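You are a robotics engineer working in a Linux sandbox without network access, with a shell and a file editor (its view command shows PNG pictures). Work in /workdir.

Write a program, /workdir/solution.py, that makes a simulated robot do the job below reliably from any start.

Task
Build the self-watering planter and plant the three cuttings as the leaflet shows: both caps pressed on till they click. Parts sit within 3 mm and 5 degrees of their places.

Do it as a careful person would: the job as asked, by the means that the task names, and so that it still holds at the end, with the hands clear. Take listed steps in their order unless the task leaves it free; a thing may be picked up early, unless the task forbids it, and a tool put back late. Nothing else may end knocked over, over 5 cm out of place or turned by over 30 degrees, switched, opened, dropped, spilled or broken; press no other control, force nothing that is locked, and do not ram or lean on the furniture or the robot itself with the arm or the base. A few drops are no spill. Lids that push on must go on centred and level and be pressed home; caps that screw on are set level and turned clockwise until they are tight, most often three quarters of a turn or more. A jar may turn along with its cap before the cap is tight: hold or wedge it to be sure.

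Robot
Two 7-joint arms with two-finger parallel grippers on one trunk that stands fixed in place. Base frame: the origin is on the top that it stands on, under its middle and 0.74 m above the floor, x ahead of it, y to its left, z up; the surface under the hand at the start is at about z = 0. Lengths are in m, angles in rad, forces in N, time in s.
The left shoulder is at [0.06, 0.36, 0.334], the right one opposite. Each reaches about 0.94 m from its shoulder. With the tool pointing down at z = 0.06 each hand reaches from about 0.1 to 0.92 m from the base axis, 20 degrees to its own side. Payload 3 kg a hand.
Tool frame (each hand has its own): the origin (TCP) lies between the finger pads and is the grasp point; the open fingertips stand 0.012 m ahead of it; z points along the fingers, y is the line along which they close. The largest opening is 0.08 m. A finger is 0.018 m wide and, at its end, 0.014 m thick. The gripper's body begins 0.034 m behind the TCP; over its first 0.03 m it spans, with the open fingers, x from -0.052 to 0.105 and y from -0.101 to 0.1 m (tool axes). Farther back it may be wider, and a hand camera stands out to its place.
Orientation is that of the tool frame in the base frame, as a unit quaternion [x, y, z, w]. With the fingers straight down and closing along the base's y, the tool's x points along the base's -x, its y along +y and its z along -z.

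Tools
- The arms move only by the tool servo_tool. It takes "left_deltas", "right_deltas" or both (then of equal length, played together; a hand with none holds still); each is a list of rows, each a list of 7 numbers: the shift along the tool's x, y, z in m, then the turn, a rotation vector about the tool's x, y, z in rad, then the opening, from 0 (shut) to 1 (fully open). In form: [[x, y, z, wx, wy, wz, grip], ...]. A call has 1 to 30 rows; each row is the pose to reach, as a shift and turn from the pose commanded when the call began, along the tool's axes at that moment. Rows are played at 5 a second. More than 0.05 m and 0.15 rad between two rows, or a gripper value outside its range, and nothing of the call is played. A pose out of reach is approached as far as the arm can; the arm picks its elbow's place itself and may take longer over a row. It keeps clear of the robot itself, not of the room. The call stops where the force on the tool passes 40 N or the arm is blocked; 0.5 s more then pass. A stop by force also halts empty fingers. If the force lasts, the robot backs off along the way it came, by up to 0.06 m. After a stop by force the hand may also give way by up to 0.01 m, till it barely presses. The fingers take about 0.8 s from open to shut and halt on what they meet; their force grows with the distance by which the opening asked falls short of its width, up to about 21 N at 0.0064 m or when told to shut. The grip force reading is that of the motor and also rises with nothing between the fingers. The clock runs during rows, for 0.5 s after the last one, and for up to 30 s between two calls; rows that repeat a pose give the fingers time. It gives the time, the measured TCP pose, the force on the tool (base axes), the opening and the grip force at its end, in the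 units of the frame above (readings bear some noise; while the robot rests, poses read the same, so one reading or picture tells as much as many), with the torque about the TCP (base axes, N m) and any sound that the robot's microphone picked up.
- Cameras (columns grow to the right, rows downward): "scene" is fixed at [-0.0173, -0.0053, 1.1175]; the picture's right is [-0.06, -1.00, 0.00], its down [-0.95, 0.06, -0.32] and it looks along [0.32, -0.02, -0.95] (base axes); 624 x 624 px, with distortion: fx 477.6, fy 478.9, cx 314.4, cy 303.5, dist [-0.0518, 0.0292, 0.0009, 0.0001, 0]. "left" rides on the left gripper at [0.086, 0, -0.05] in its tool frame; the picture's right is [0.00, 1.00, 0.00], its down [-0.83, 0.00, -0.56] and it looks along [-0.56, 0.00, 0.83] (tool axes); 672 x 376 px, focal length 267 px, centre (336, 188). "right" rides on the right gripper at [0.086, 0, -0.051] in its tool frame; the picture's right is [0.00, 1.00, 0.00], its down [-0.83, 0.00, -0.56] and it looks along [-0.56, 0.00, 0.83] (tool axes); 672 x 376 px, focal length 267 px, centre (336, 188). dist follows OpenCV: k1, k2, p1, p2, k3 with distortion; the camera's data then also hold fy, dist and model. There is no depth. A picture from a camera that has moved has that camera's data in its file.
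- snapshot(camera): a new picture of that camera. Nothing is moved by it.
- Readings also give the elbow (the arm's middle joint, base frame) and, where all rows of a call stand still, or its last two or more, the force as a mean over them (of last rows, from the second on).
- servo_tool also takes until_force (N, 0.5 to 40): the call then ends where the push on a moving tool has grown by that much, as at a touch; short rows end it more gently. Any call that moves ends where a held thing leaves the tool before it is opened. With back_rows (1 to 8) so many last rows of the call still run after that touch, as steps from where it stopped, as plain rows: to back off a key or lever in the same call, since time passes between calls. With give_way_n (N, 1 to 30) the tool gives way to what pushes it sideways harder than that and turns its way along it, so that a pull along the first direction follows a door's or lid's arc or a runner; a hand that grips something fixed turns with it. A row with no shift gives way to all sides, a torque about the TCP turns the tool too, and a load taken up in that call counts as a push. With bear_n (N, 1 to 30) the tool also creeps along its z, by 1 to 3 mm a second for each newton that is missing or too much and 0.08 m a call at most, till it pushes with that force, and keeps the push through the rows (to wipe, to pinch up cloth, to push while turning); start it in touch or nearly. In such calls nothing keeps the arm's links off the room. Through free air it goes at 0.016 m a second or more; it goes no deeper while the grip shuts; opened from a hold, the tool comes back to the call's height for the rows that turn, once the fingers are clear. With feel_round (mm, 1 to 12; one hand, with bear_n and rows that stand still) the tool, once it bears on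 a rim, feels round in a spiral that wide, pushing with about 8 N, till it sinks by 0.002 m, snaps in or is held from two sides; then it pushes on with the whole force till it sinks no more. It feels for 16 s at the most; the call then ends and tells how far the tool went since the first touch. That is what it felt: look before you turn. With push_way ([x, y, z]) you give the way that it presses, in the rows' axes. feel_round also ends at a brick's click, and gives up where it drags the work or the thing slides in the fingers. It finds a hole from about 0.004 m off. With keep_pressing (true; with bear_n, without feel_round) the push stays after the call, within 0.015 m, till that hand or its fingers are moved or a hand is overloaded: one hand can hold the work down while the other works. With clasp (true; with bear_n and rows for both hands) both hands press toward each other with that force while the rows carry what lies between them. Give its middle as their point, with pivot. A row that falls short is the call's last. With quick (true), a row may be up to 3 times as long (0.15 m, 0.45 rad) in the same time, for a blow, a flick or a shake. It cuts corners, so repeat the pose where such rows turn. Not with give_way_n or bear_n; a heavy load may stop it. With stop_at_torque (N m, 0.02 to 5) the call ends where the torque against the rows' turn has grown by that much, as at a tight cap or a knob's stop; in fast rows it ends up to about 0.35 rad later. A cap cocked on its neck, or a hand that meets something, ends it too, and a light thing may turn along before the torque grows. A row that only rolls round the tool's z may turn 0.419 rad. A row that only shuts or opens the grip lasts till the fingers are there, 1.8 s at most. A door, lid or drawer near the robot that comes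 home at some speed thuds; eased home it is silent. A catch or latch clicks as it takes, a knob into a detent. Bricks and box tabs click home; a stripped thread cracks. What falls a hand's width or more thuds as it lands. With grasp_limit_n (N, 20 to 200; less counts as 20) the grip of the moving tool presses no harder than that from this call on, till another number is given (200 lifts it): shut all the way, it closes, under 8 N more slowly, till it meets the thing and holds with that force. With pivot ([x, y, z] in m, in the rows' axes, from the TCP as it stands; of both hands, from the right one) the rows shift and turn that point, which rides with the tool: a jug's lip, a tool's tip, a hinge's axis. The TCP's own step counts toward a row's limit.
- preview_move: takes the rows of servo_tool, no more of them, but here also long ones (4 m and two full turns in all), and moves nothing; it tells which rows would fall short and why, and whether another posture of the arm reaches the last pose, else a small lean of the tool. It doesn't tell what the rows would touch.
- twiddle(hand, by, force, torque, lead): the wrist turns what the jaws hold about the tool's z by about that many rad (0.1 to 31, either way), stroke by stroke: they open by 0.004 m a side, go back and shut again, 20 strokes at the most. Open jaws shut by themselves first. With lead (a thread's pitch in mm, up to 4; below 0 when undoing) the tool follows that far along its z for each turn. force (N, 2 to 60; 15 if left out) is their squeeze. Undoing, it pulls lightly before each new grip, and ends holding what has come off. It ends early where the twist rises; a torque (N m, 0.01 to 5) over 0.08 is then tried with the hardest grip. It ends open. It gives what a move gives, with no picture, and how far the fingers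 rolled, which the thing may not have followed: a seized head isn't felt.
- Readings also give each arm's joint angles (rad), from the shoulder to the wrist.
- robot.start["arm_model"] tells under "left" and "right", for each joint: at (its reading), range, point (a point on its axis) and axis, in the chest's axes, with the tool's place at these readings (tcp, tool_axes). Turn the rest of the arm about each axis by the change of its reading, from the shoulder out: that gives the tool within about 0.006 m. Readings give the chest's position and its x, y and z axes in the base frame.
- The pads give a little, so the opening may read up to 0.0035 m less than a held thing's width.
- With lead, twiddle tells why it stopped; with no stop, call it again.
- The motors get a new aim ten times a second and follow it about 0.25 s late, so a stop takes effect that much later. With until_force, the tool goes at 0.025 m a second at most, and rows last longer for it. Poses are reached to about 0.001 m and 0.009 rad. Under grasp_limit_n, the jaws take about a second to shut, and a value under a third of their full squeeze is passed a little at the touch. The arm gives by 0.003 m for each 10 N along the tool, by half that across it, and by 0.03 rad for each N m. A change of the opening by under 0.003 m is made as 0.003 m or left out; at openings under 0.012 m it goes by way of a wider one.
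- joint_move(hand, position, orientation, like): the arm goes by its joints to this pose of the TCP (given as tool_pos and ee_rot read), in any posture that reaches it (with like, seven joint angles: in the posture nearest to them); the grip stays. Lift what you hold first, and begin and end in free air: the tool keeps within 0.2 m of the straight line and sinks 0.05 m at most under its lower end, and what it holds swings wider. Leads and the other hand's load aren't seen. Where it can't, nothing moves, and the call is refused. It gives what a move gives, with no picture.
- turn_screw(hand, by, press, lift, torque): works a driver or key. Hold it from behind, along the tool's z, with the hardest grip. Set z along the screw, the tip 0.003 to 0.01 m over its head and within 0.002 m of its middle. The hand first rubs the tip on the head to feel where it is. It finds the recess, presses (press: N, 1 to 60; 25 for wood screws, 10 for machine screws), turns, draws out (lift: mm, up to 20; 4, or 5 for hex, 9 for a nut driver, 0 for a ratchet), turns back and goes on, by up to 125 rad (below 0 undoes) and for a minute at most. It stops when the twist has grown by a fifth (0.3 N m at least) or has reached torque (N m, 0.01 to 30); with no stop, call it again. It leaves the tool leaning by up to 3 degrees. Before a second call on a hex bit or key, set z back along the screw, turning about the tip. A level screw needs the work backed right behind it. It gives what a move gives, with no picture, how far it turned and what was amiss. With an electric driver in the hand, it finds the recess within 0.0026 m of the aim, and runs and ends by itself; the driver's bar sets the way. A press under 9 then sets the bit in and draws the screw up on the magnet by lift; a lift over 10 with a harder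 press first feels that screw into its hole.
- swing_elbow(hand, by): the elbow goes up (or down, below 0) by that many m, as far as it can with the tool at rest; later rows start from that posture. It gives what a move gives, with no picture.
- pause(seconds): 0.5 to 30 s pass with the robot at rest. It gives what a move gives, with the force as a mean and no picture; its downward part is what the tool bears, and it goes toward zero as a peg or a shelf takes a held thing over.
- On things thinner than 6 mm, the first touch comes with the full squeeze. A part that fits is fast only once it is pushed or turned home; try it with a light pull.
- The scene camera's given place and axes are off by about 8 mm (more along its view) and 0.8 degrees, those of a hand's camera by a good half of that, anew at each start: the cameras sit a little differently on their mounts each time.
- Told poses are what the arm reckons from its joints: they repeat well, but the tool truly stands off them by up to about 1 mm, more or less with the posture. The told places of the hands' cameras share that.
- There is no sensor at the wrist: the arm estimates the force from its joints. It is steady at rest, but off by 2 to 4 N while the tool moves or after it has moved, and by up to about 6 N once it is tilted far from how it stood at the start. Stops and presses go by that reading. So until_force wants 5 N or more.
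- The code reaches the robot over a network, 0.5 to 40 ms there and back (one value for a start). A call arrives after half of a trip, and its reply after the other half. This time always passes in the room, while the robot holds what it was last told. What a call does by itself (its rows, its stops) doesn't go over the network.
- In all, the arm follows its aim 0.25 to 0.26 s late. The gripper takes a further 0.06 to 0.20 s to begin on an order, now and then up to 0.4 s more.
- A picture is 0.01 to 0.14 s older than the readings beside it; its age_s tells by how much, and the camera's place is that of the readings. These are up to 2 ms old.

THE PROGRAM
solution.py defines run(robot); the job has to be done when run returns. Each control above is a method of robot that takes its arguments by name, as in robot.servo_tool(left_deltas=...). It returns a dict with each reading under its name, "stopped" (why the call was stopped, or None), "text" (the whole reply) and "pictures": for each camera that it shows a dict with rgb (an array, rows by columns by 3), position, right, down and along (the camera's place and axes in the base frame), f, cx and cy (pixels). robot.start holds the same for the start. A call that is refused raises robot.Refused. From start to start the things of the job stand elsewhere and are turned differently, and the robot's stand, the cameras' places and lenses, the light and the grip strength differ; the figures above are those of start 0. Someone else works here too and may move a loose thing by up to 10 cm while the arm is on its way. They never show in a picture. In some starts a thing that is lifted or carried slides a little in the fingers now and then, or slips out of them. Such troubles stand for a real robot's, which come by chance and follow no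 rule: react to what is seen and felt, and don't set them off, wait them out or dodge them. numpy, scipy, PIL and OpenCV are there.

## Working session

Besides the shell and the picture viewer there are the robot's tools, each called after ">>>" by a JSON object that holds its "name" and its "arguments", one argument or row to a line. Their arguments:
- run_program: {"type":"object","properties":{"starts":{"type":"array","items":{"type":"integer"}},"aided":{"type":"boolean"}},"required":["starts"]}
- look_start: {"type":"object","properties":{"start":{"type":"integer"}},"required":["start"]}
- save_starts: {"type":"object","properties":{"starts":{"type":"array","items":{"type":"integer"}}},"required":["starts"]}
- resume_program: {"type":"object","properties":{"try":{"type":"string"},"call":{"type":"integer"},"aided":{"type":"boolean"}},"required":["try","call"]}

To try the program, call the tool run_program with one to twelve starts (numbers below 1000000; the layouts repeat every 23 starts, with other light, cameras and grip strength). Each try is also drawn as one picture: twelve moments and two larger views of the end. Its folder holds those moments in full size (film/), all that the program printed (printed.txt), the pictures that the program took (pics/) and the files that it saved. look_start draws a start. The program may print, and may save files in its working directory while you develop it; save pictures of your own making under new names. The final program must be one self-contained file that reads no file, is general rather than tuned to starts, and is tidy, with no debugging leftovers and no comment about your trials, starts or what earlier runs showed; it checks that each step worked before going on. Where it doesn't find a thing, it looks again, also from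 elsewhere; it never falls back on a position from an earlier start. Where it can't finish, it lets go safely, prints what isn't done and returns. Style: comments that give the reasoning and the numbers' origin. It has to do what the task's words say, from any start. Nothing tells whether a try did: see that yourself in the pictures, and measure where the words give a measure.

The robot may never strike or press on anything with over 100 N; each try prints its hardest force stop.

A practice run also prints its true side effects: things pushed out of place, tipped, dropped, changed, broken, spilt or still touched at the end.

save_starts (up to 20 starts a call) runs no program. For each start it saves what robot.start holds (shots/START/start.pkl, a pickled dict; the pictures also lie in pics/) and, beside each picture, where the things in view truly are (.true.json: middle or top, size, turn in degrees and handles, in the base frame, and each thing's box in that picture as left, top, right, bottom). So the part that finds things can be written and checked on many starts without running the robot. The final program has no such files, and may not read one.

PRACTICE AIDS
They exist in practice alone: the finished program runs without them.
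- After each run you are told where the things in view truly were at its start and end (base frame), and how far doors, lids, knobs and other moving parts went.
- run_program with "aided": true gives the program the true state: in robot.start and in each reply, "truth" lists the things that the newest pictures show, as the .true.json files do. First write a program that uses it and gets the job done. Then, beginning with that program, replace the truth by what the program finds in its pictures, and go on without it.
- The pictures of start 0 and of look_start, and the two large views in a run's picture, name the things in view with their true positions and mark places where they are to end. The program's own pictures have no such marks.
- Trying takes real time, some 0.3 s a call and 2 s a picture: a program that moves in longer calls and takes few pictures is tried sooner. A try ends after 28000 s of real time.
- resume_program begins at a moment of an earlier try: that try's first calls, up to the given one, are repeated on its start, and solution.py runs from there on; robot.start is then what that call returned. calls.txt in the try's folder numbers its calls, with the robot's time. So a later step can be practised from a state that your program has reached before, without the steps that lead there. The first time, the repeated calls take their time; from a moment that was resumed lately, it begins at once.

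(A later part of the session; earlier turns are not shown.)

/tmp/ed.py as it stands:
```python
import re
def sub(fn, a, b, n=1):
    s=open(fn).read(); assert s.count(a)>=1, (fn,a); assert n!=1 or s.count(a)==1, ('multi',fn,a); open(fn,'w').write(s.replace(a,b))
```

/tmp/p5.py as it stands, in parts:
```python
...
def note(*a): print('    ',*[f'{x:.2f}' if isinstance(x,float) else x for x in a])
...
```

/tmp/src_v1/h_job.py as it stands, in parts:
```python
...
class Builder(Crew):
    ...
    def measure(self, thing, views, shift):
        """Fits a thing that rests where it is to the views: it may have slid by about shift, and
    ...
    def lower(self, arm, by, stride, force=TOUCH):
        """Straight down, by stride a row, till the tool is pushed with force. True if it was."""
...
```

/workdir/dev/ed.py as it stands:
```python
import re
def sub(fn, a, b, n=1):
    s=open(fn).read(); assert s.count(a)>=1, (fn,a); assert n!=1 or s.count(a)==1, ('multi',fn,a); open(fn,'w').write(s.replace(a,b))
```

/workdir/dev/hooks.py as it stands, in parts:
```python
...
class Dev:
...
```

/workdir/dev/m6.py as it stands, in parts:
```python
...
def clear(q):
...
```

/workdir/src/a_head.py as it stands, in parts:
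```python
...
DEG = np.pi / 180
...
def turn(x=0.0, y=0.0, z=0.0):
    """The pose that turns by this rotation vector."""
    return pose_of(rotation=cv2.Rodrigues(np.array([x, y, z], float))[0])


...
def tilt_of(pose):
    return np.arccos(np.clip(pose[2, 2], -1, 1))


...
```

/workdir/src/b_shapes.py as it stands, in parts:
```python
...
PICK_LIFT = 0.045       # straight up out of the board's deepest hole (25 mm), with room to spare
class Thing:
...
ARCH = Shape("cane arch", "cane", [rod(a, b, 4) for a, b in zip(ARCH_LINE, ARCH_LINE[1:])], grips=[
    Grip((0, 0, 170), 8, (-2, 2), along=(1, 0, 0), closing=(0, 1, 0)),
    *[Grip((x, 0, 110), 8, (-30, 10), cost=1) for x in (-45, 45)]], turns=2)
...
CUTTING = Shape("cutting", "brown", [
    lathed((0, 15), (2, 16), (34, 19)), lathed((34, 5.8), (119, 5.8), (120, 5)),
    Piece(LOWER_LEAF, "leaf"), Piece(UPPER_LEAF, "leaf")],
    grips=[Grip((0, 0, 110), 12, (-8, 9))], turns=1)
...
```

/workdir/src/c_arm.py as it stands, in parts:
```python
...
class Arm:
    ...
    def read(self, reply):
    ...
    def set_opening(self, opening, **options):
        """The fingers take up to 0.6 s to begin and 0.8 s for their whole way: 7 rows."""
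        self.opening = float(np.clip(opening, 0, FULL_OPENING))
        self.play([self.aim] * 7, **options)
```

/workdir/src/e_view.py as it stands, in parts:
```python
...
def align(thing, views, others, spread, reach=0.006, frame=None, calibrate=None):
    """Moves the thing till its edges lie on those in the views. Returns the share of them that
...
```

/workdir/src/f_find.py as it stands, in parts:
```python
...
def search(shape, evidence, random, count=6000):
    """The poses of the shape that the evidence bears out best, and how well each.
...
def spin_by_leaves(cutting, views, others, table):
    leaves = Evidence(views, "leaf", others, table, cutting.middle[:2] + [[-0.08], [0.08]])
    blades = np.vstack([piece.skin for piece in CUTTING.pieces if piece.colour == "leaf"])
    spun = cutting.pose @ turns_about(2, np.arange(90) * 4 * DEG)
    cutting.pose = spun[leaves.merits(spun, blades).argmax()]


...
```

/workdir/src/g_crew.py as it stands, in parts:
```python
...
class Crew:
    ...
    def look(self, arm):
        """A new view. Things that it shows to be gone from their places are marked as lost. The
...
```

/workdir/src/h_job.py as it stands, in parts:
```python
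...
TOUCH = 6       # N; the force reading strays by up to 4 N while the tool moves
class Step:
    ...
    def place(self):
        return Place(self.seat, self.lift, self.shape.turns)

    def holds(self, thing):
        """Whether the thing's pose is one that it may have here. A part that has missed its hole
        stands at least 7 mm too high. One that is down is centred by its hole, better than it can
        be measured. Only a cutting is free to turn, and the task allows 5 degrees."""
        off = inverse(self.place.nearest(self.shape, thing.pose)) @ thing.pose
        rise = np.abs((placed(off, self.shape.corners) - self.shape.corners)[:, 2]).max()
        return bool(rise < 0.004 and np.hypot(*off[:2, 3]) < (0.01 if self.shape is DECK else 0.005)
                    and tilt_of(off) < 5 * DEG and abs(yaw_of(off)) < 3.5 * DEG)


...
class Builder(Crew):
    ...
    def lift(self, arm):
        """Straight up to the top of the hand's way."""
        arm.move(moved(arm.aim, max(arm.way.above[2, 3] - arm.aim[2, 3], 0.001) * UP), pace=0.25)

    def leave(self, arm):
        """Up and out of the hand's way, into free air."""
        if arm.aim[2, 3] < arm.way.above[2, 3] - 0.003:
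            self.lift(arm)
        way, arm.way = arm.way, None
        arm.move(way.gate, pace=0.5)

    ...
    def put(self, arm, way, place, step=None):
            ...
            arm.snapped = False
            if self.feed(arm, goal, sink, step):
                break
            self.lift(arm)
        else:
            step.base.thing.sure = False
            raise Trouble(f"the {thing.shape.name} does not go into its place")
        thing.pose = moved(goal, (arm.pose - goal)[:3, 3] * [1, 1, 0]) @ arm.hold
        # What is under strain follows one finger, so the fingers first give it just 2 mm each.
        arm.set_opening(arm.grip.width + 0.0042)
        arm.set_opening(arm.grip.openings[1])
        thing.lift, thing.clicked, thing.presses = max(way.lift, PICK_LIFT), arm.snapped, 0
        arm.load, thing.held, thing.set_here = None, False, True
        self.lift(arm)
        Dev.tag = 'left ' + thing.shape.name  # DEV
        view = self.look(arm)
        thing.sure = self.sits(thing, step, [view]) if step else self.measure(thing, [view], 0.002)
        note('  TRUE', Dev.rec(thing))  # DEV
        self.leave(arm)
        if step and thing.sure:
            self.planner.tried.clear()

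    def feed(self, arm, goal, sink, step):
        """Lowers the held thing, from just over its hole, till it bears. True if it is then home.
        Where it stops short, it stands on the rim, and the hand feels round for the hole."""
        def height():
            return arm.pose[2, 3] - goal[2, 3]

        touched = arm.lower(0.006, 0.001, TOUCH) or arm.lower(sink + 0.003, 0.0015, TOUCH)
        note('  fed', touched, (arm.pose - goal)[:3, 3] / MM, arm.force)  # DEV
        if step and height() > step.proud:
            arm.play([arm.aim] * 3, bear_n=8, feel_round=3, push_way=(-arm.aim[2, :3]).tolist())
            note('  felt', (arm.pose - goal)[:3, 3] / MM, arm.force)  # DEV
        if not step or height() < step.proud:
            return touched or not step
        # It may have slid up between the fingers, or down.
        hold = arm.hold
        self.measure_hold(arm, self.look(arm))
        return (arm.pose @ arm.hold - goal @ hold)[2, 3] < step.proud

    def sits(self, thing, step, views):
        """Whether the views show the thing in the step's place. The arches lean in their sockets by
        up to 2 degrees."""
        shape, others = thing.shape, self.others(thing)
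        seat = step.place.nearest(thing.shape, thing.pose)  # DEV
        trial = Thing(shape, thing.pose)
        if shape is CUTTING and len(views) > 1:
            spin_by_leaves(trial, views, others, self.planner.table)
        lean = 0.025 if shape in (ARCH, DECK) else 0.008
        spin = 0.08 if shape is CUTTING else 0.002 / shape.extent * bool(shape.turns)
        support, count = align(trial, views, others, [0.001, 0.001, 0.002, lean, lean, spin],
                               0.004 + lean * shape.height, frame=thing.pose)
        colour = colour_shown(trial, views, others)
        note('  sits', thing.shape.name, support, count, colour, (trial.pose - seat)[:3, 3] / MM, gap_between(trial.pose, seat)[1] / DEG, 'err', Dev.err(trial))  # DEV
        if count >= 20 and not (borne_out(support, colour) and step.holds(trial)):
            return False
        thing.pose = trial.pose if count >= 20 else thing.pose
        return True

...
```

>>> {"name": "resume_program", "arguments": {
  "try": "runs/026_start56",
  "call": 668,
  "aided": true
}}

```text
start 56: the program ran to its end; ended at 1063 s after 56 calls; force stops 0; side effects: planter arch1 is still touched; picture: runs/027_start56/film.png
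truly, at the start (base frame, m): planter deck middle [0.296, 0.505, 0.018], turned 171.0 degrees; wick middle [0.138, -0.114, 0.018], turned -28.0 degrees; inner pot middle [0.181, 0.271, 0.02], turned -84.0 degrees; pothos cutting middle [0.453, 0.108, 0.06], turned 175.0 degrees; wick middle [0.305, -0.299, 0.018], turned 81.0 degrees; inner pot middle [0.411, 0.363, 0.02], turned 9.0 degrees; pothos cutting middle [0.163, 0.098, 0.06], turned -27.0 degrees; wick middle [0.486, -0.04, 0.018], turned 157.0 degrees; inner pot middle [0.436, 0.253, 0.02], turned 113.0 degrees; pothos cutting middle [0.539, -0.292, 0.06], turned -4.0 degrees; gauge tube middle [0.428, 0.05, 0.048], turned 154.0 degrees; gauge float middle [0.197, -0.181, 0.058], turned -92.0 degrees; cane arch middle [0.38, -0.08, 0.092], turned -92.0 degrees; cane arch middle [0.376, -0.205, 0.092], turned -92.0 degrees; gauge cap middle [0.372, 0.64, 0.015], turned -134.0 degrees; leaflet middle [0.651, 0.123, 0.133], turned -93.0 degrees
truly, at the end (base frame, m): planter deck middle [0.295, 0.2, 0.071], turned -90.0 degrees; inner pot middle [0.288, 0.226, 0.06], turned 122.0 degrees; pothos cutting middle [0.453, 0.108, 0.06], turned 175.0 degrees; wick middle [0.287, 0.135, 0.026], turned 164.0 degrees; inner pot middle [0.288, 0.316, 0.06], turned 41.0 degrees; pothos cutting middle [0.163, 0.098, 0.06], turned -27.0 degrees; wick middle [0.287, 0.315, 0.026], turned -154.0 degrees; inner pot middle [0.287, 0.136, 0.06], turned 65.0 degrees; pothos cutting middle [0.539, -0.292, 0.06], turned -4.0 degrees; gauge tube middle [0.266, 0.06, 0.056], turned -17.0 degrees; cane arch middle [0.341, 0.305, 0.152], turned 90.0 degrees; cane arch middle [0.376, -0.205, 0.092], turned -92.0 degrees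; filler cap middle [0.322, 0.06, 0.077], turned 18.0 degrees; gauge cap middle [0.266, 0.06, 0.114], turned -90.0 degrees; planter trough middle [0.295, 0.2, 0.03], turned -90.0 degrees; leaflet middle [0.651, 0.123, 0.133], turned -93.0 degrees
zero -3.53982927278075 [-1.3  2.1  0.6]
0.0122 12.3 [ 3.9 -0.3  3.1  2.9 -2.6  2.5  2.1] [-1.3  2.1  0.5]
0.017 17.4 [-0.5  0.   0.  -0.  -0.   0.   0. ] [-1.4  2.1  0.2]
shut [0.2] [-1.4  2.1  0.5]
0.0122 12.3 [-0.4 -0.4 -0.5 -0.4 -0.4 -0.4 -0.4] [-1.3  2.1  0.2]
0.017 17.4 [-0.4 -0.4 -0.4 -0.4 -0.4 -0.4 -0.4] [-1.4  2.2  0.2]
shut [0.1] [-1.2  2.1  0.5]
0.0122 12.3 [ 3.6 -1.9  1.2  3.2 -1.5  3.8  2.7] [-1.2  2.   0.4]
0.017 17.4 [-4.2 -4.2 -4.2 -4.2 -4.2 -4.2 -4.2] [-1.3  2.2  0.2]
shut [0.1] [-1.3  2.2  0.4]
```

```bash
cd /workdir && cat > /tmp/e4.py <<'EOF'
from ed import *
H='/workdir/src/h_job.py'
sub(H,'''        # What is under strain follows one finger, so the fingers first give it just 2 mm each.
        arm.set_opening(arm.grip.width + 0.0042)
        arm.set_opening(arm.grip.openings[1])
        thing.lift, thing.clicked, thing.presses = max(way.lift, PICK_LIFT), arm.snapped, 0
        arm.load, thing.held, thing.set_here = None, False, True
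        self.lift(arm)
        Dev.tag = 'left ' + thing.shape.name  # DEV
        view = self.look(arm)
        thing.sure = self.sits(thing, step, [view]) if step else self.measure(thing, [view], 0.002)
        note('  TRUE', Dev.rec(thing))  # DEV
        self.leave(arm)
        if step and thing.sure:
            self.planner.tried.clear()
''','''        thing.lift, thing.clicked, thing.presses = max(way.lift, PICK_LIFT), arm.snapped, 0
        arm.load, thing.held, thing.set_here = None, False, True
        grasp = arm.aim
        self.let_go(arm, thing, step)
        # An arch has play in its sockets and may tip over to the end of that. A pinch stands it up.
        for _ in range(2 if step and thing.shape is ARCH else 0):
            if not thing.sure:
                arm.set_opening(0.04)
                if arm.lower(arm.aim[2, 3] - grasp[2, 3], 0.004, TOUCH):
                    break
                arm.set_opening(0)
                self.let_go(arm, thing, step)
        self.leave(arm)
        if step and thing.sure:
            self.planner.tried.clear()

    def let_go(self, arm, thing, step):
        """Opens the fingers, lifts them off, and looks whether the thing has stayed in its place.
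        What is under strain follows one finger, so the fingers first give it just 2 mm each."""
        thing.sure = False
        arm.set_opening(arm.grip.width + 0.0042)
        arm.set_opening(arm.grip.openings[1])
        self.lift(arm)
        Dev.tag = 'left ' + thing.shape.name  # DEV
        views = [self.look(arm)]
        thing.sure = self.sits(thing, step, views) if step else self.measure(thing, views, 0.002)
        note('  TRUE', Dev.rec(thing))  # DEV
''')
sub(H,'''        be measured. Only a cutting is free to turn, and the task allows 5 degrees."""''','''        be measured. Only a cutting is free to turn, and the task allows 5 degrees. An arch that
        leans by 2 degrees has its middle the allowed 3 mm off."""''')
sub(H,'''and tilt_of(off) < 5 * DEG and abs''','''and tilt_of(off) < (1.6 if self.shape is ARCH else 5) * DEG and abs''')
sub(H,'''The arches lean in their sockets by
        up to 2 degrees."""''','''An arch may lean in its sockets by
        up to 3 degrees."""''')
EOF
./py /tmp/e4.py; grep -h "sits cane" runs/026*/log.txt runs/024*/log.txt | sed 's/.*sits cane arch//' | awk '{print $1,$2,$(NF-2)}' | tr '\n' ';'; echo; grep -A12 "sits cane" runs/026_start44/log.txt | head -16 | cut -c1-190; sed -n 140,300p src/e_view.py
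```

```text
0.93 270 0.2/0;0.92 240 1.6/2;0.89 709 0.1/0;0.81 827 2.0/2;0.29 318 1.8/3;0.96 276 1.1/1;0.88 1216 3.1/3;0.88 978 0.9/1;0.94 247 1.1/1;0.87 308 0.4/0;0.85 860 0.3/0;0.86 1135 0.1/0;0.96 290 0.6/0;0.86 307 1.3/1;0.83 1104 0.3/0;0.82 1271 0.2/0;0.93 351 0.3/0;0.52 333 0.5/3;0.89 1020 0.2/0;0.93 1103 2.9/3;0.90 194 2.7/3;0.88 267 1.3/1;0.88 960 2.7/3;0.78 1180 0.9/1;0.94 238 1.3/1;0.95 261 0.8/1;0.82 808 0.5/0;0.90 1072 0.3/0;0.95 271 1.2/1;0.87 288 0.3/0;0.91 853 0.3/0;0.92 1312 0.2/0;0.91 268 1.2/1;0.89 248 1.0/1;0.88 994 0.6/0;0.90 947 0.6/1;0.86 289 0.9/1;0.70 293 0.7/0;0.87 749 0.1/0;0.90 949 0.3/0;0.94 293 0.2/1;0.77 299 1.7/2;0.78 927 0.2/0;0.86 1194 1.8/2;0.94 265 0.1/0;0.88 251 1.3/1;0.93 1149 0.2/0;0.85 759 1.2/1;0.92 285 0.4/0;0.90 312 0.0/0;0.90 831 0.3/0;0.90 1235 0.4/0;0.95 273 1.2/1;0.95 272 0.2/0;
[946s #603]   sits cane arch 0.29 318 0.07645031 [ 1.   0.1 -1.2] 1.84 err [ 4.7 -2.7 -1.8] tilt 1.8/3 yaw -90.2/90.0
[946s #603]   TRUE ([0.337, 0.004, 0.153], [0.065, 0.24], 3, 90.0)
[948s #604]   view cost 0.06
[949s #605]   arrived 1 [0.2 0.4 0.2] 0.18
[950s #607]   view cost 0.21
[954s #609]   arrived 1 [0.4 0.  0.1] 0.37
[955s #611]   view cost 0.26
[958s #613]   arrived 1 [ 0.2  0.1 -0.1] 0.39
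[959s #615]   view cost 0.86
[963s #617]   posture right [-6.6  0.   6.6 -0.   0.6 -0.1 -0.3] [ 1.  -0.1  0.   2.3  0.   0.9 -1.2]
[967s #619]   posture right [-4.8 -0.   4.7 -0.   0.7 -0.  -0.5] [ 1.  -0.1  0.   2.3  0.1  1.   0.5]
[969s #620]   posture right [-7.8 -0.1  7.6  0.1  1.  -0.1 -0.6] [ 1.  -0.1  0.   2.2  0.1  1.   1.3]
[969s #620]   arrived 1 [-0.4 -0.1  0.1] 0.37
--
[1017s #654]   sits cane arch 0.96 276 0.7206679 [ 0.7  0.5 -0.8] 1.16 err [-0.7  1.  -1.3] tilt 1.1/1 yaw 89.8/90.0
[1017s #654]   TRUE ([0.34, -0.136, 0.153], [0.065, 0.24], 1, 90.0)
        """Whether the picture shows the bare table where much of the thing should be."""
        probes = placed(thing.pose, thing.shape.probes)
        pixels = self.pixels(probes[self.frames(probes)])
        return len(pixels) > len(probes) / 2 and self.sample(self.bare, pixels[None]).mean() > 0.4

    def frames(self, points):
        pixels = self.pixels(points)
        return ((self.local(points)[:, 2] > 0.03) & (pixels > 3).all(1)
                & (pixels < np.array(self.rgb.shape[1::-1]) - 4).all(1))

    def sees(self, points, things=()):
        seen = self.frames(points)
        seen[seen] = self.to_robot(points[seen]) > 1
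        seen[seen] = ~self.behind_things(points[seen], things)
        return seen

    def edges_of(self, thing, others):
        """Where the picture should show edges of the thing: points on it, the edges' outward
        directions in the picture, and which side is the brighter (see circle_mark)."""
        shape, found = thing.shape, []
        if self.local(thing.middle)[2] < 0.03:
            return np.zeros((0, 3)), np.zeros((0, 2)), np.zeros(0)
        for piece in shape.outlined:
            corners = placed(thing.pose, piece.corners)
            pixels = self.pixels(corners)
            loop = cv2.convexHull(pixels.astype(np.float32), returnPoints=False)[:, 0]
            loop = np.r_[loop, loop[0]]
            sides = np.diff(pixels[loop], axis=0)
            marks = np.r_[0, np.cumsum(np.linalg.norm(sides, axis=1))]
            places = np.interp(np.arange(0.5, marks[-1], max(2.0, marks[-1] / 160)),
                               marks, np.arange(len(loop)))
            k, share = places.astype(int), (places % 1)[:, None]
            points = corners[loop[k]] * (1 - share) + corners[loop[k + 1]] * share
            normals = unit(sides[k, ::-1] * [1, -1])
            # An outline that lies over another piece of the same thing shows no sure edge.
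            beside = self.points(self.pixels(points) + 1.5 * normals, self.local(points)[:, 2])
            free = ~self.behind_things(beside, [thing], reach=np.inf)
            found.append((points[free], normals[free], np.zeros(free.sum())))
        if shape.marks:
            points = placed(thing.pose, shape.marks[0])
            outward = shape.marks[1] @ thing.pose[:3, :3].T
            along = self.pixels(points + 1e-4 * np.cross(thing.pose[:3, 2], outward)) - self.pixels(points)
            # Seen at under 12 degrees, the edges on a face run into each other.
            free = ((unit(self.pose[:3, 3] - points) @ thing.pose[:3, 2] > 0.2)
                    & ~self.behind_things(points + 0.001 * thing.pose[:3, 2], [thing]))
            found.append((points[free], unit(along[free, ::-1] * [-1, 1]), shape.marks[2][free]))
        if not found:
            return np.zeros((0, 3)), np.zeros((0, 2)), np.zeros(0)
        points, normals, brighter = (np.concatenate(column) for column in zip(*found))
        seen = self.sees(points, others)
        return points[seen], normals[seen], brighter[seen]

    def finger_edges(self):
        """The same for two edges on each finger, where its dark pad meets the metal."""
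        points, normals = [], []
        for side in (-1, 1):
            for ends in (((9, 9.5, -4), (9, 9.36, 8)), ((6, 6.94, -7), (-6, 6.94, -7))):
                line = placed(self.tool, (np.linspace(*ends, 12) * MM + [0, self.width / 2, 0]) * [1, side, 1])
                across = unit(np.diff(self.pixels(line), axis=0).mean(0))[::-1] * [1, -1]
                points += list(line)
                normals += [side * np.sign(across[0]) * across] * len(line)
        return np.array(points), np.array(normals), np.full(len(points), -1)

    @cached_property
    def smooth(self):
        return cv2.GaussianBlur(self.rgb, (0, 0), 0.9)

    def best_shift(self, pixels, normals, brighter, reach):
        """The shift within reach (px) that lays most of these edges on edges of the picture."""
        shifts = np.mgrid[-reach:reach + 1, -reach:reach + 1].reshape(2, -1).T
        some = slice(None, None, len(pixels) // 150 + 1)
        slopes = sum(0.5 * side * self.sample(self.smooth, (pixels + side * normals)[some, None] + shifts)
                     for side in (-1, 1))
        shown = np.tanh(edge_strength(slopes, brighter[some]) / 12).mean(0)
        return shifts[np.argmax(shown * (1 - 0.15 * np.sum(shifts ** 2, 1) / reach ** 2))]

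    def nearest_edges(self, pixels, normals, brighter, reach):
        """How far out along the normals the clearest edge within reach (px) lies, and whether
        there is one."""
        steps = np.arange(-reach - 2, reach + 2.01, 0.5)
        line = pixels[:, None] + steps[:, None] * normals[:, None]
        aside = (normals[:, ::-1] * [1, -1])[:, None]
        image = self.rgb.astype(np.float32)
        colours = np.mean([self.sample(image, line + k * aside) for k in (-0.7, 0, 0.7)], 0)
        slopes = 2 * gaussian_filter1d(colours, 1.4, axis=1, order=1)       # per pixel
        strength = edge_strength(slopes, brighter)
        peaks = ((strength >= np.roll(strength, 1, 1)) & (strength >= np.roll(strength, -1, 1))
                 & (np.abs(steps) <= reach))
        best = np.argmax(strength * peaks * np.exp(-0.5 * (steps / reach) ** 2), 1)
        best, row = best.clip(1, len(steps) - 2), np.arange(len(pixels))
        before, top, after = (strength[row, best + k] for k in (-1, 0, 1))
        offsets = steps[best] + 0.25 * (before - after) / np.minimum(before - 2 * top + after, -1e-6)
        return offsets, peaks[row, best] & (top > 3)        # grain stays under 3 levels a pixel


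def colour_shown(thing, views, others):
    """How well the views show the thing's colour where they see it, from 0 to 1; 1 if they do not."""
    probes, fits = placed(thing.pose, thing.shape.probes), []
    for view in views:
        pixels = view.pixels(probes[view.sees(probes, others + [view.held] * bool(view.held))])
        fits += list(view.sample(view.likeness(thing.shape.colour), pixels[None])[0]) if len(pixels) else []
    return np.mean(fits) if len(fits) > 10 else 1.0


def align(thing, views, others, spread, reach=0.006, frame=None, calibrate=None):
    """Moves the thing till its edges lie on those in the views. Returns the share of them that
    is found there and their number.

    spread says how far it may have shifted along, and turned about, the axes of frame (the
    base's, at the thing's middle, if left out); 0 holds it. reach is how far off it may be at
    first. With calibrate, an arm, that arm's camera error is solved for as well; once that is
    small, the edges of its fingers tie the camera to the TCP.
    """
    frame = pose_of(thing.middle) if frame is None else frame
    # The unknowns: the thing's shift and turn, the camera's, and how far blur widens outlines.
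    spread = np.r_[spread, np.repeat([0.006, 0.01], 3) * (calibrate is not None), 0.3]
    total, support = np.zeros(13), np.zeros(0, bool)
    for first, share in zip([True] + [False] * 5, (1, 0.7, 0.5, 0.3, 0, 0)):
        sights = [(view, True, *view.edges_of(thing, others + [view.held] * bool(view.held and not thing.held)))
                  for view in views]
        sights += [(view, False, *view.finger_edges()) for view in views if view.arm is calibrate and reach < 0.01]
        slopes, errors, scales, found, owns = [], [], [], [], []
        for view, own, points, normals, brighter in sights:
            if not len(points):
                continue
            local = view.local(points)
            pixel_reach = round(np.clip(share * reach * view.focal / np.median(local[:, 2]), 2, 14))
            pixels, shift = view.pixels(points), np.zeros(2)
            if first:
                shift = view.best_shift(pixels, normals, brighter, pixel_reach)
                pixel_reach = max(pixel_reach // 2, 2)
            offsets, good = view.nearest_edges(pixels + shift, normals, brighter, pixel_reach)
            # How a point's picture moves along its normal as the point moves.
            pull = view.focal / local[:, 2:] * np.c_[
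                normals, -np.sum(normals * local[:, :2], 1) / local[:, 2]]
            framed = own * pull @ view.pose[:3, :3].T @ frame[:3, :3]
            slopes.append(np.c_[
                framed, np.cross(placed(inverse(frame), points), framed),
                -np.c_[pull, np.cross(local, pull)] * (view.arm is calibrate), brighter == 0])
            errors.append(offsets + normals @ shift - total[12] * (brighter == 0))
            scales.append(np.full(len(points), pixel_reach / 5 + np.linalg.norm(shift) / 3))
            found.append(good)
            owns.append(np.full(len(points), own))
        if not any(map(any, owns)):
            return 0.0, 0
        slopes, errors, scales, found, owns = map(np.concatenate, (slopes, errors, scales, found, owns))
        slopes, step = slopes * spread, np.zeros(13)
        for _ in range(6):
            # Cauchy weights. Neighbouring points err alike, so each counts as if 1.5 px off.
            weights = found / (1 + ((errors - slopes @ step) / scales) ** 2) / 1.5 ** 2
            step = np.linalg.solve(slopes.T * weights @ slopes + np.eye(13),
                                   slopes.T * weights @ errors - total / np.maximum(spread, 1e-9))
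        support = (found & (np.abs(errors - slopes @ step) < 1))[owns]
        step *= spread
        total += step
        thing.pose = frame @ moved(turn(*step[3:6]), step[:3]) @ inverse(frame) @ thing.pose
        if calibrate is not None:
            calibrate.camera_error = calibrate.camera_error @ moved(turn(*step[9:12]), step[6:9])
    return support.mean(), len(support)
```

```bash
cd /workdir && export OMP_NUM_THREADS=1 && cat > /tmp/e5.py <<'EOF'
from ed import *
H='/workdir/src/h_job.py'
sub(H,'''        trial = Thing(shape, thing.pose)
        if shape is CUTTING and len(views) > 1:
            spin_by_leaves(trial, views, others, self.planner.table)
''','''        trials = [Thing(shape, thing.pose @ turn(x=tip * DEG)) for tip in ((0, -2.5, 2.5) if shape is ARCH else (0,))]
        if shape is CUTTING and len(views) > 1:
            spin_by_leaves(trials[0], views, others, self.planner.table)
''')
sub(H,'''        support, count = align(trial, views, others, [0.001, 0.001, 0.002, lean, lean, spin],
                               0.004 + lean * shape.height, frame=thing.pose)
''','''        fits = [align(trial, views, others, [0.001, 0.001, 0.002, lean, lean, spin],
                      0.004 + lean * shape.height, frame=thing.pose) for trial in trials]
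        (support, count), trial = max(fits), trials[fits.index(max(fits))]
''')
EOF
./py /tmp/e5.py; cat > dev/resid.py <<'EOF'
import pickle,sys,glob,numpy as np
np.set_printoptions(precision=1,suppress=True,linewidth=200)
A=[];B=[]
for f in sys.argv[1:]:
    d=pickle.load(open(f+'/dev.pkl','rb'));last={}
    for v in d['views']:
        for t in v['truth'] or []:
            c=np.array(t['centre'])*1e3
            if t['name']=='planter trough': last['tr']=c
            if t['name']=='planter deck': last['deck']=c
            if 'tr' in last and abs(c[0]-last['tr'][0]+8)<8 and v['tag']=='check':
                k=round((c[1]-last['tr'][1]-25)/90)
                if t['name']=='inner pot': last['p',k]=c
                if t['name']=='pothos cutting': last['c',k]=c
    o=f"{f[5:]} tr{last['tr'][:2]} deck{(last['deck']-last['tr'])[:2]}"
    for k in (1,0,-1):
        if ('p',k) in last and ('c',k) in last:
            a=(last['c',k]-last['p',k])[:2]-[-.9,-1.6];b=(last['c',k]-last['tr'])[:2]-[-8.9,25+90*k-1.6];A.append(a);B.append(b)
            o+=f" | {a} {np.hypot(*b):.1f}"
    print(o)
A=np.array(A);B=np.array(B);print(A.mean(0),A.std(0),np.sort(np.hypot(*A.T))[-6:],B.mean(0),B.std(0),np.sort(np.hypot(*B.T))[-8:],len(A))
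EOF
./py dev/resid.py runs/026_start* runs/024_start{25,30,32,34} runs/022_start{8,12,13,16,19,20} runs/021_start*
```

```text
026_start41 tr[295.   0.] deck[1. 0.] | [ 0.9 -0.4] 1.7 | [ 0.9 -1.4] 3.8 | [ 0.9 -1.4] 3.1
026_start44 tr[ 295. -100.] deck[ 0. -1.] | [-0.1 -1.4] 3.4 | [-1.1 -1.4] 3.2 | [-1.1 -0.4] 1.8
026_start45 tr[295. 200.] deck[1. 1.] | [-0.1 -0.4] 1.0 | [-1.1  0.6] 1.6 | [-1.1  0.6] 1.6Traceback (most recent call last):
  File "/workdir/dev/resid.py", line 15, in <module>
    o=f"{f[5:]} tr{last['tr'][:2]} deck{(last['deck']-last['tr'])[:2]}"
                   ~~~~^^^^^^
KeyError: 'tr'
```

```bash
cd /workdir && export OMP_NUM_THREADS=1 && sed -i "s/    o=f\"{f\[5:\]} tr/    if 'tr' not in last: continue\n    o=f\"{f[5:]} tr/" dev/resid.py && ./py dev/resid.py runs/026_start* runs/024_start{25,30,32,34} runs/022_start{8,12,13,16,19,20} runs/021_start*; awk '/PLAN pothos|PLAN cutting/{p=1} p' runs/026_start41/log.txt | grep "hold\|measure inner\|fed\|sits\|TRUE" | head -24 | cut -c1-170
```

```text
026_start41 tr[295.   0.] deck[1. 0.] | [ 0.9 -0.4] 1.7 | [ 0.9 -1.4] 3.8 | [ 0.9 -1.4] 3.1
026_start44 tr[ 295. -100.] deck[ 0. -1.] | [-0.1 -1.4] 3.4 | [-1.1 -1.4] 3.2 | [-1.1 -0.4] 1.8
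026_start45 tr[295. 200.] deck[1. 1.] | [-0.1 -0.4] 1.0 | [-1.1  0.6] 1.6 | [-1.1  0.6] 1.6
026_start56 tr[295. 200.] deck[0. 0.] | [-0.1 -0.4] 1.1 | [-1.1  1.6] 2.8 | [-0.1  0.6] 1.9
026_start60 tr[295. 100.] deck[-1.  0.] | [-1.1 -0.4] 3.4 | [-0.1 -1.4] 3.2 | [-0.1 -0.4] 0.4
026_start61 tr[ 295. -200.] deck[ 1. -1.] | [-0.1 -0.4] 1.4 | [ 0.9 -1.4] 3.9 | [-0.1 -0.4] 2.6
024_start25 tr[295. 200.] deck[ 0. -1.] | [-0.1 -1.4] 2.6 | [ 0.9 -0.4] 3.1 | [1.9 0.6] 2.0
024_start30 tr[293. 100.] deck[0. 1.] | [ 0.9 -0.4] 2.0 | [ 0.9 -0.4] 2.0 | [1.9 0.6] 3.0
024_start32 tr[ 245. -100.] deck[ 1. -1.] | [ 0.9 -0.4] 2.4 | [ 1.9 -0.4] 3.2 | [1.9 0.6] 2.9
024_start34 tr[295. 100.] deck[-1. -1.] | [-1.1  0.6] 3.1 | [-1.1 -0.4] 2.5 | [-1.1 -1.4] 3.2
022_start8 tr[295.   0.] deck[ 0. -1.] | [-0.1  0.6] 0.4 | [-0.1 -0.4] 0.4 | [-1.1 -0.4] 1.8
022_start20 tr[295. 200.] deck[0. 1.] | [-1.1 -0.4] 0.6 | [-0.1 -0.4] 0.4 | [-1.1 -1.4] 1.2
021_start15 tr[ 295. -200.] deck[1. 0.] | [0.9 0.6] 2.0 | [ 1.9 -0.4] 1.9 | [-0.1  0.6] 1.1
021_start17 tr[ 295. -100.] deck[0. 0.] | [-0.1 -0.4] 1.8 | [-0.1 -0.4] 1.4 | [-0.1  0.6] 0.4
021_start3 tr[ 295. -100.] deck[-1. -1.] | [-1.1 -0.4] 2.5 | [-0.1  1.6] 1.6 | [-1.1  0.6] 1.3
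021_start5 tr[295. 100.] deck[0. 1.] | [-1.1 -0.4] 1.9 | [-1.1  0.6] 0.6 | [-2.1  0.6] 2.6
021_start6 tr[295. 100.] deck[1. 0.] | [0.9 0.6] 3.0 | [0.9 1.6] 2.5 | [0.9 0.6] 3.3
021_start9 tr[ 245. -100.] deck[-1. -1.] | [-0.1  0.6] 0.4 | [ 0.9 -2.4] 2.4 | [-0.1 -0.4] 1.4
[-0.  -0.2] [1.  0.9] [1.9 2.  2.  2.  2.2 2.6] [ 0.2 -0.5] [1.6 1.5] [3.2 3.2 3.2 3.3 3.4 3.4 3.8 3.9] 54
[1093s #694]   hold 0.50 0.97 115 [-0.1  0.  -0.4] [ 0.2 -0.5  0.2] err [ 1.8 -1.1 -0.3] tilt 0.6/0 yaw -138.0/-138.0
[1099s #699]   hold 0.50 0.95 114 [ 0.  -0.  -0.1] [ 0.1  0.2 -0.1] err [1.8 0.4 0.5] tilt 0.6/0 yaw -89.8/-90.0
[1100s #701]   hold 0.50 0.88 113 [-0.   0.  -0.1] [0.1 0.1 0.2] err [2.1 0.3 0.6] tilt 0.3/0 yaw -89.9/-90.0
[1109s #704]   fed True [0.2 0.6 0.4] [0.8 0.8 0.9]
[1115s #708]   sits cutting 0.93 90 0.61972815 [ 0.1 -0.3 -0.2] 0.92 err [ 1.4  0.5 -0.2] tilt 0.3/0 yaw -89.1/-89.0
[1115s #708]   TRUE ([0.287, 0.112, 0.104], [0.044, 0.164], 0, -89.0)
[1140s #726]   hold 0.50 0.86 94 [ 0.2 -0.1  0.3] [ 0.5  0.4 -0.4] err [-0.8  1.2  1.2] tilt 0.4/0 yaw -4.6/-4.0
[1140s #726]   hold 3.00 0.99 95 [-0.1 -0.1  1. ] [ 0.9  0.2 -0.6] err [-0.9  1.2  0.5] tilt 0.2/0 yaw -4.2/-4.0
[1154s #734]   hold 0.50 0.92 96 [-0.   0.   0.1] [ 0.4  0.1 -0.1] err [ 2.4  0.9 -0.1] tilt 1.1/1 yaw -88.3/-88.0
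[1155s #736]   hold 0.50 0.98 96 [-0.  0.  0.] [-0.  -0.1 -0. ] err [ 2.9  1.3 -0.4] tilt 0.3/0 yaw -89.8/-90.0
[1164s #739]   fed True [ 1.3  0.7 -0.2] [-0.7  0.6  1.6]
[1170s #743]   sits cutting 0.92 49 0.46805277 [ 1.8 -0.   0. ] 1.27 err [1.9 1.5 0. ] tilt 0.3/0 yaw -88.8/-90.0
[1170s #743]   TRUE ([0.289, 0.021, 0.104], [0.044, 0.164], 0, -90.0)
[1190s #758]   hold 0.50 0.99 116 [ 0.1 -0.1  0.1] [-0.1 -0.5  0.4] err [ 0.3 -2.8 -0.4] tilt 0.5/0 yaw 138.9/139.0
[1200s #765]   hold 0.50 0.98 115 [ 0. -0.  0.] [-0.5 -0.   0.3] err [2.3 0.3 0.6] tilt 0.4/0 yaw -91.5/-91.0
[1201s #767]   hold 0.50 0.99 115 [ 0.1 -0.  -0. ] [-0.  -0.1  0. ] err [1.9 0.5 0. ] tilt 0.3/0 yaw -90.4/-90.0
[1210s #770]   fed True [ 0.4 -0.4  0.2] [0.6 1.4 0.5]
[1216s #774]   sits cutting 0.92 89 0.58965194 [ 0.9 -1.1 -0.5] 0.41 err [ 2.4  0.6 -0.5] tilt 0.4/0 yaw -90.2/-90.0
[1216s #774]   TRUE ([0.288, -0.069, 0.104], [0.044, 0.164], 0, -90.0)
[1247s #797]   sits deck 0.97 723 0.72898024 [ 0.1 -0.   0.1] 0.36 err [ 0.7 -0.7  0.1] tilt 0.4/0 yaw -90.1/-90.0
[1247s #797]   sits filler cap 0.95 151 0.84419835 [ 0.1  0.1 -0.3] 0.37 err [ 0.6 -0.7 -0.1] tilt 0.0/0
[1247s #797]   sits pot 0.95 263 0.64950866 [-0.3 -0.9  0.7] 0.37 err [ 1.7 -0.5  0.7] tilt 0.1/0
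[1247s #797]   sits pot 0.98 311 0.6691802 [ 0.8 -1.3  0.4] 0.43 err [ 0.7 -1.   0.4] tilt 0.1/0
[1247s #797]   sits pot 0.98 304 0.65930706 [ 0.7 -0.9  0.2] 0.43 err [ 1.5 -0.6  0.2] tilt 0.1/0
```

View /workdir/runs/026_start41/film.png

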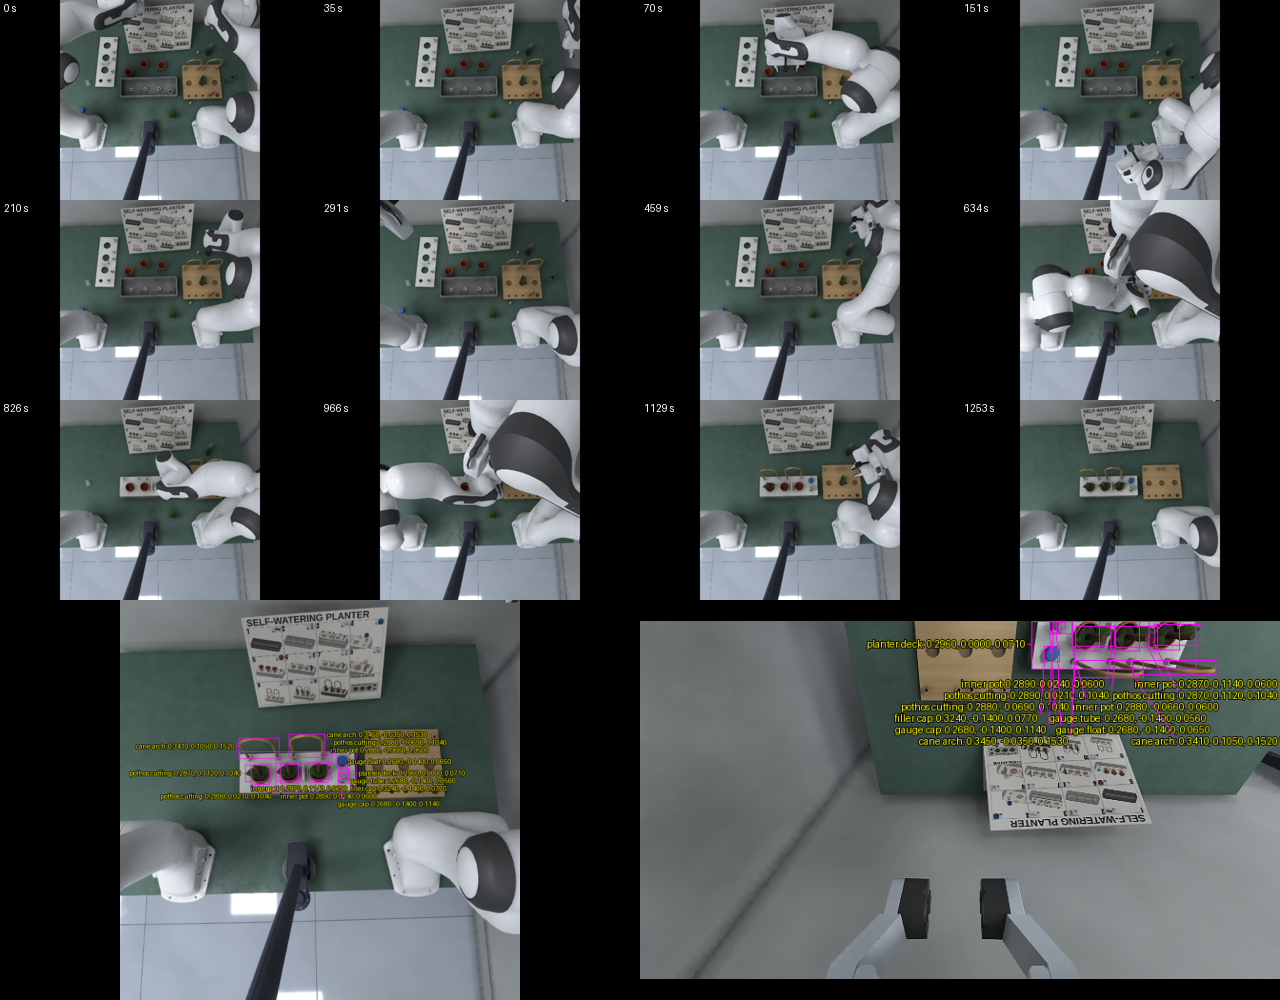

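```bash
cd /workdir && ls runs/026_start41 runs/026_start41/film start0 start0/pics; cat shots/0/pics/*scene.true.json | head -c 1500
```

```text
runs/026_start41:
calls.txt
dev.pkl
film
film.png
log.txt
pics
printed.txt
solution.py

runs/026_start41/film:
00_0s.png
01_35s.png
02_70s.png
03_151s.png
04_210s.png
05_291s.png
06_459s.png
07_634s.png
08_826s.png
09_966s.png
10_1129s.png
11_1253s.png

start0:
pics

start0/pics:
000_left.json
000_left.png
000_right.json
000_right.png
000_scene.json
000_scene.png
{"time_s": 0.0, "things": [{"name": "planter deck", "centre": [0.385, 0.39, 0.018], "size": [0.36, 0.125, 0.036], "yaw": 0.0, "tilt": 0, "foot_top_z": [0.0, 0.036], "box": [121, 228, 179, 369]}, {"name": "wick", "centre": [0.535, -0.271, 0.018], "size": [0.012, 0.012, 0.036], "yaw": -102.0, "tilt": 0, "foot_top_z": [0.0, 0.036], "box": [405, 221, 412, 232]}, {"name": "inner pot", "centre": [0.413, 0.265, 0.02], "size": [0.056, 0.056, 0.04], "yaw": 162.0, "tilt": 0, "foot_top_z": [0.0, 0.04], "box": [188, 267, 212, 291]}, {"name": "pothos cutting", "centre": [0.297, -0.449, 0.06], "size": [0.074, 0.04, 0.12], "yaw": -25.0, "tilt": 0, "foot_top_z": [0.0, 0.12], "box": [483, 289, 510, 319]}, {"name": "wick", "centre": [0.136, 0.099, 0.018], "size": [0.012, 0.012, 0.036], "yaw": 10.0, "tilt": 0, "foot_top_z": [0.0, 0.036], "box": [267, 386, 273, 392]}, {"name": "inner pot", "centre": [0.461, 0.163, 0.02], "size": [0.056, 0.056, 0.04], "yaw": -11.0, "tilt": 0, "foot_top_z": [0.0, 0.04], "box": [228, 247, 252, 271]}, {"name": "pothos cutting", "centre": [0.11, -0.223, 0.06], "size": [0.074, 0.04, 0.12], "yaw": 83.0, "tilt": 0, "foot_top_z": [0.0, 0.12], "box": [398, 381, 432, 401]}, {"name": "wick", "centre": [0.504, -0.218, 0.018], "size": [0.012, 0.012, 0.036], "yaw": -107.0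, "tilt": 0, "foot_top_z": [0.0, 0.036], "box": [386, 233, 393, 242]}, {"name": "inner pot", "centre": [0.426, -0.023, 0.02], "size": [0.056, 0.056, 0.04], "yaw": 39.0, "tilt": 0, "foot_top_z": [0.0, 0.04], "b
```

```bash
cd /workdir && export OMP_NUM_THREADS=1 && cat > dev/resid2.py <<'EOF'
import pickle,sys,re,numpy as np
np.set_printoptions(precision=2,suppress=True,linewidth=200)
vec=lambda s:np.array([float(x) for x in s.split()])
R={'deck':[],'pot':[],'cutting':[]}
NM={'deck':'planter deck','pot':'inner pot','cutting':'pothos cutting'}
for f in sys.argv[1:]:
    d=pickle.load(open(f+'/dev.pkl','rb'));V={v['n']:v for v in d['views']};fed=None;plan=None
    for l in open(f+'/log.txt'):
        if 'PLAN' in l: plan=l
        m=re.search(r'(fed \w+|felt) \[(.*?)\]',l)
        if m: fed=vec(m[2]);felt='felt' in l
        m=re.search(r'#(\d+)\]\s+sits (deck|pot|cutting) (\S+) \d+ \S+ \[(.*?)\]',l)
        if m and int(m[1]) in V and V[int(m[1])]['tag'].startswith('left'):
            v=V[int(m[1])];k=m[2];mine=[t[1] for t in v['things'] if t[0]==k]
            tcp=v['pose'][:3,3]*1e3
            def near(name):
                best=None
                for w in d['views']:
                    if w['n']>v['n']+1 and best is not None: break
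                    c=[np.array(t['centre'])*1e3 for t in w['truth'] or [] if t['name']==name]
                    c=[x for x in c if np.hypot(*(x-tcp)[:2])<(25 if name in('inner pot','pothos cutting') else 200) and (x[2]>50 or 'trough' in name)]
                    if c: best=min(c,key=lambda x:np.hypot(*(x-tcp)[:2]))
                return best
            me=near(NM[k]);tr=near('planter trough');dk=near('planter deck')
            if me is None or tr is None: continue
            j=round((me[1]-tr[1]-25)/90);nom=np.array([-8,25+90*j])
            if k=='deck': rel=(me-tr)[:2];tot=rel
            if k=='pot': rel=(me-dk)[:2]-nom;tot=(me-tr)[:2]-nom
            if k=='cutting':
                p=near('inner pot')
                if p is None: continue
                rel=(me-p)[:2]+[.9,1.6];tot=(me-tr)[:2]-nom+[.9,1.6]
            R[k].append(np.r_[rel,tot,fed[:2],vec(m[4])[:2],felt])
for k,a in R.items():
    a=np.array(a);print(k,len(a),'felt',a[:,8].sum(),'\n mean',a.mean(0)[:8],'\n std ',a.std(0)[:8])
    a=a[a[:,8]==0]
    for ax in (0,1):
        c=np.corrcoef(a[:,[ax,4+ax,6+ax]].T)[0];print('  axis',ax,'corr rel~fed, rel~sits',c[1:],'std(rel-fed)',(a[:,ax]-a[:,4+ax]).std().round(2),'std(rel-sits)',(a[:,ax]-a[:,6+ax]).std().round(2))
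EOF
./py dev/resid2.py runs/026_start* runs/024_start{25,30,32,34} runs/022_start{8,12,13,16,19,20} runs/021_start*
```

```text
deck 18 felt 2.0 
 mean [ 0.17  0.    0.17  0.   -0.23  0.07 -0.17  0.1 ] 
 std  [0.69 0.58 0.69 0.58 1.2  0.39 1.03 0.52]
  axis 0 corr rel~fed, rel~sits [0.27 0.49] std(rel-fed) 0.62 std(rel-sits) 0.54
  axis 1 corr rel~fed, rel~sits [ 0.05 -0.03] std(rel-fed) 0.61 std(rel-sits) 0.69
pot 54 felt 0.0 
 mean [ 0.04 -0.11  0.31 -0.06  0.33 -0.13  0.34 -0.05] 
 std  [0.72 0.6  0.9  0.83 0.44 0.55 0.53 0.51]
  axis 0 corr rel~fed, rel~sits [0.39 0.57] std(rel-fed) 0.68 std(rel-sits) 0.6
  axis 1 corr rel~fed, rel~sits [0.02 0.37] std(rel-fed) 0.8 std(rel-sits) 0.63
cutting 54 felt 0.0 
 mean [-0.01 -0.18  0.23 -0.51  0.08  0.11 -0.07 -0.19] 
 std  [0.99 0.85 1.63 1.47 0.46 0.51 0.84 0.71]
  axis 0 corr rel~fed, rel~sits [0.41 0.85] std(rel-fed) 0.9 std(rel-sits) 0.52
  axis 1 corr rel~fed, rel~sits [0.38 0.78] std(rel-fed) 0.81 std(rel-sits) 0.54
```

```bash
cd /workdir && export OMP_NUM_THREADS=1 && cat > dev/resid3.py <<'EOF'
import pickle,sys,re,numpy as np
np.set_printoptions(precision=2,suppress=True,linewidth=200)
vec=lambda s:np.array([float(x) for x in s.split()])
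A=[]
for f in sys.argv[1:]:
    L=open(f+'/log.txt').read().split('\n');plan=''
    for i,l in enumerate(L):
        if 'PLAN' in l: plan=l
        if 'PLAN cutting' not in plan: continue
        m=re.search(r'hold .*err \[(.*?)\] tilt (\S+)/',l)
        if m: he=vec(m[1]);ht=float(m[2])
        m=re.search(r'measure pot \S+ (\d+) .*err \[(.*?)\]',l)
        if m: pe=vec(m[2]);pc=int(m[1])
        m=re.search(r'fed \w+ \[(.*?)\]',l)
        if m: fed=vec(m[1])
        m=re.search(r'sits cutting \S+ \d+ \S+ \[(.*?)\].*err \[(.*?)\]',l)
        if m and 'TRUE' in L[i+1]:
            p=re.search(r'(left|right).* p(-?\d+)y(-?\d+) \S+ True',plan)
            if p: A.append(np.r_[he[:2]-[.9,1.6],pe[:2],fed[:2],vec(m[1])[:2],vec(m[2])[:2]-[.9,1.6],int(p[2]),int(p[3]),p[1]=='left',pc])
A=np.array(A);he,pe,fed,si,se=A[:,0:2],A[:,2:4],A[:,4:6],A[:,6:8],A[:,8:10]
print('hold err - pot err',(he-pe).mean(0),(he-pe).std(0),' sits err - pot err',(se-pe).mean(0),(se-pe).std(0))
print('sits-fed',(si-fed).mean(0),(si-fed).std(0))
y=np.radians(A[:,11]);d=si-fed
tx=-np.c_[np.cos(y),np.sin(y)];ty=np.c_[-np.sin(y),np.cos(y)]
for nm,d in (('sits-fed',si-fed),('hold-pot',he-pe),('fed',fed)):
    loc=np.c_[(d*tx).sum(1),(d*ty).sum(1)];print(nm,'in tool x,y',loc.mean(0),loc.std(0))
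for ax in (0,1): print(np.corrcoef([(si-fed)[:,ax],(he-pe)[:,ax],(he-se)[:,ax]])[0])
print(np.c_[A[:,10:],si-fed][:24])
EOF
./py dev/resid3.py runs/026_start* runs/024_start{25,30,32,34} runs/022_start{8,12,13,16,19,20} runs/021_start*
```

```text
hold err - pot err [ 0.11 -0.04] [0.69 0.56]  sits err - pot err [-0.02 -0.03] [0.51 0.48]
sits-fed [-0.15 -0.33] [0.66 0.6 ]
sits-fed in tool x,y [-0.16  0.23] [0.67 0.64]
hold-pot in tool x,y [0.14 0.07] [0.73 0.49]
fed in tool x,y [ 0.09 -0.13] [0.48 0.48]
[ 1.   -0.06  0.17]
[1.   0.06 0.17]
[[  35.   133.     0.    69.    -0.1   -0.9]
 [  45.  -155.     0.    63.     0.5   -0.7]
 [  29.   152.     0.    81.     0.5   -0.7]
 [  43.  -154.     1.    73.    -0.4   -0.2]
 [  34.   168.     0.    85.    -1.3   -0.9]
 [  31.  -120.     1.    89.    -0.9    0.4]
 [ -14.    10.     0.   121.     0.2   -0.8]
 [  28.  -162.     0.    93.    -0.4    0.7]
 [  37.   176.     0.    72.    -0.7    0.3]
 [ -14.    13.     0.   120.    -0.1   -0.5]
 [  58.  -149.     0.    34.     0.6    0.7]
 [  38.  -152.     0.    82.     0.4    0.8]
 [  60.  -144.     0.    35.    -0.7   -0.3]
 [  48.  -177.     0.    77.    -0.6    0.1]
 [  39.  -140.     0.    93.    -1.     0.1]
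 [ -18.     6.     0.   131.     0.    -0.2]
 [  25.   175.     0.    94.    -0.9    0.8]
 [  36.  -130.     0.    94.    -1.    -0.1]
 [  41.  -172.     0.    77.    -1.    -0.9]
 [   0.  -171.     0.   121.    -1.1   -1.5]
 [   1.   164.     0.    94.    -0.3   -0.5]
 [  42.   136.     0.    53.     0.    -0.7]
 [ -11.  -180.     0.    79.     0.1   -0.9]
 [  34.   159.     1.    77.    -0.4   -0.4]]
```

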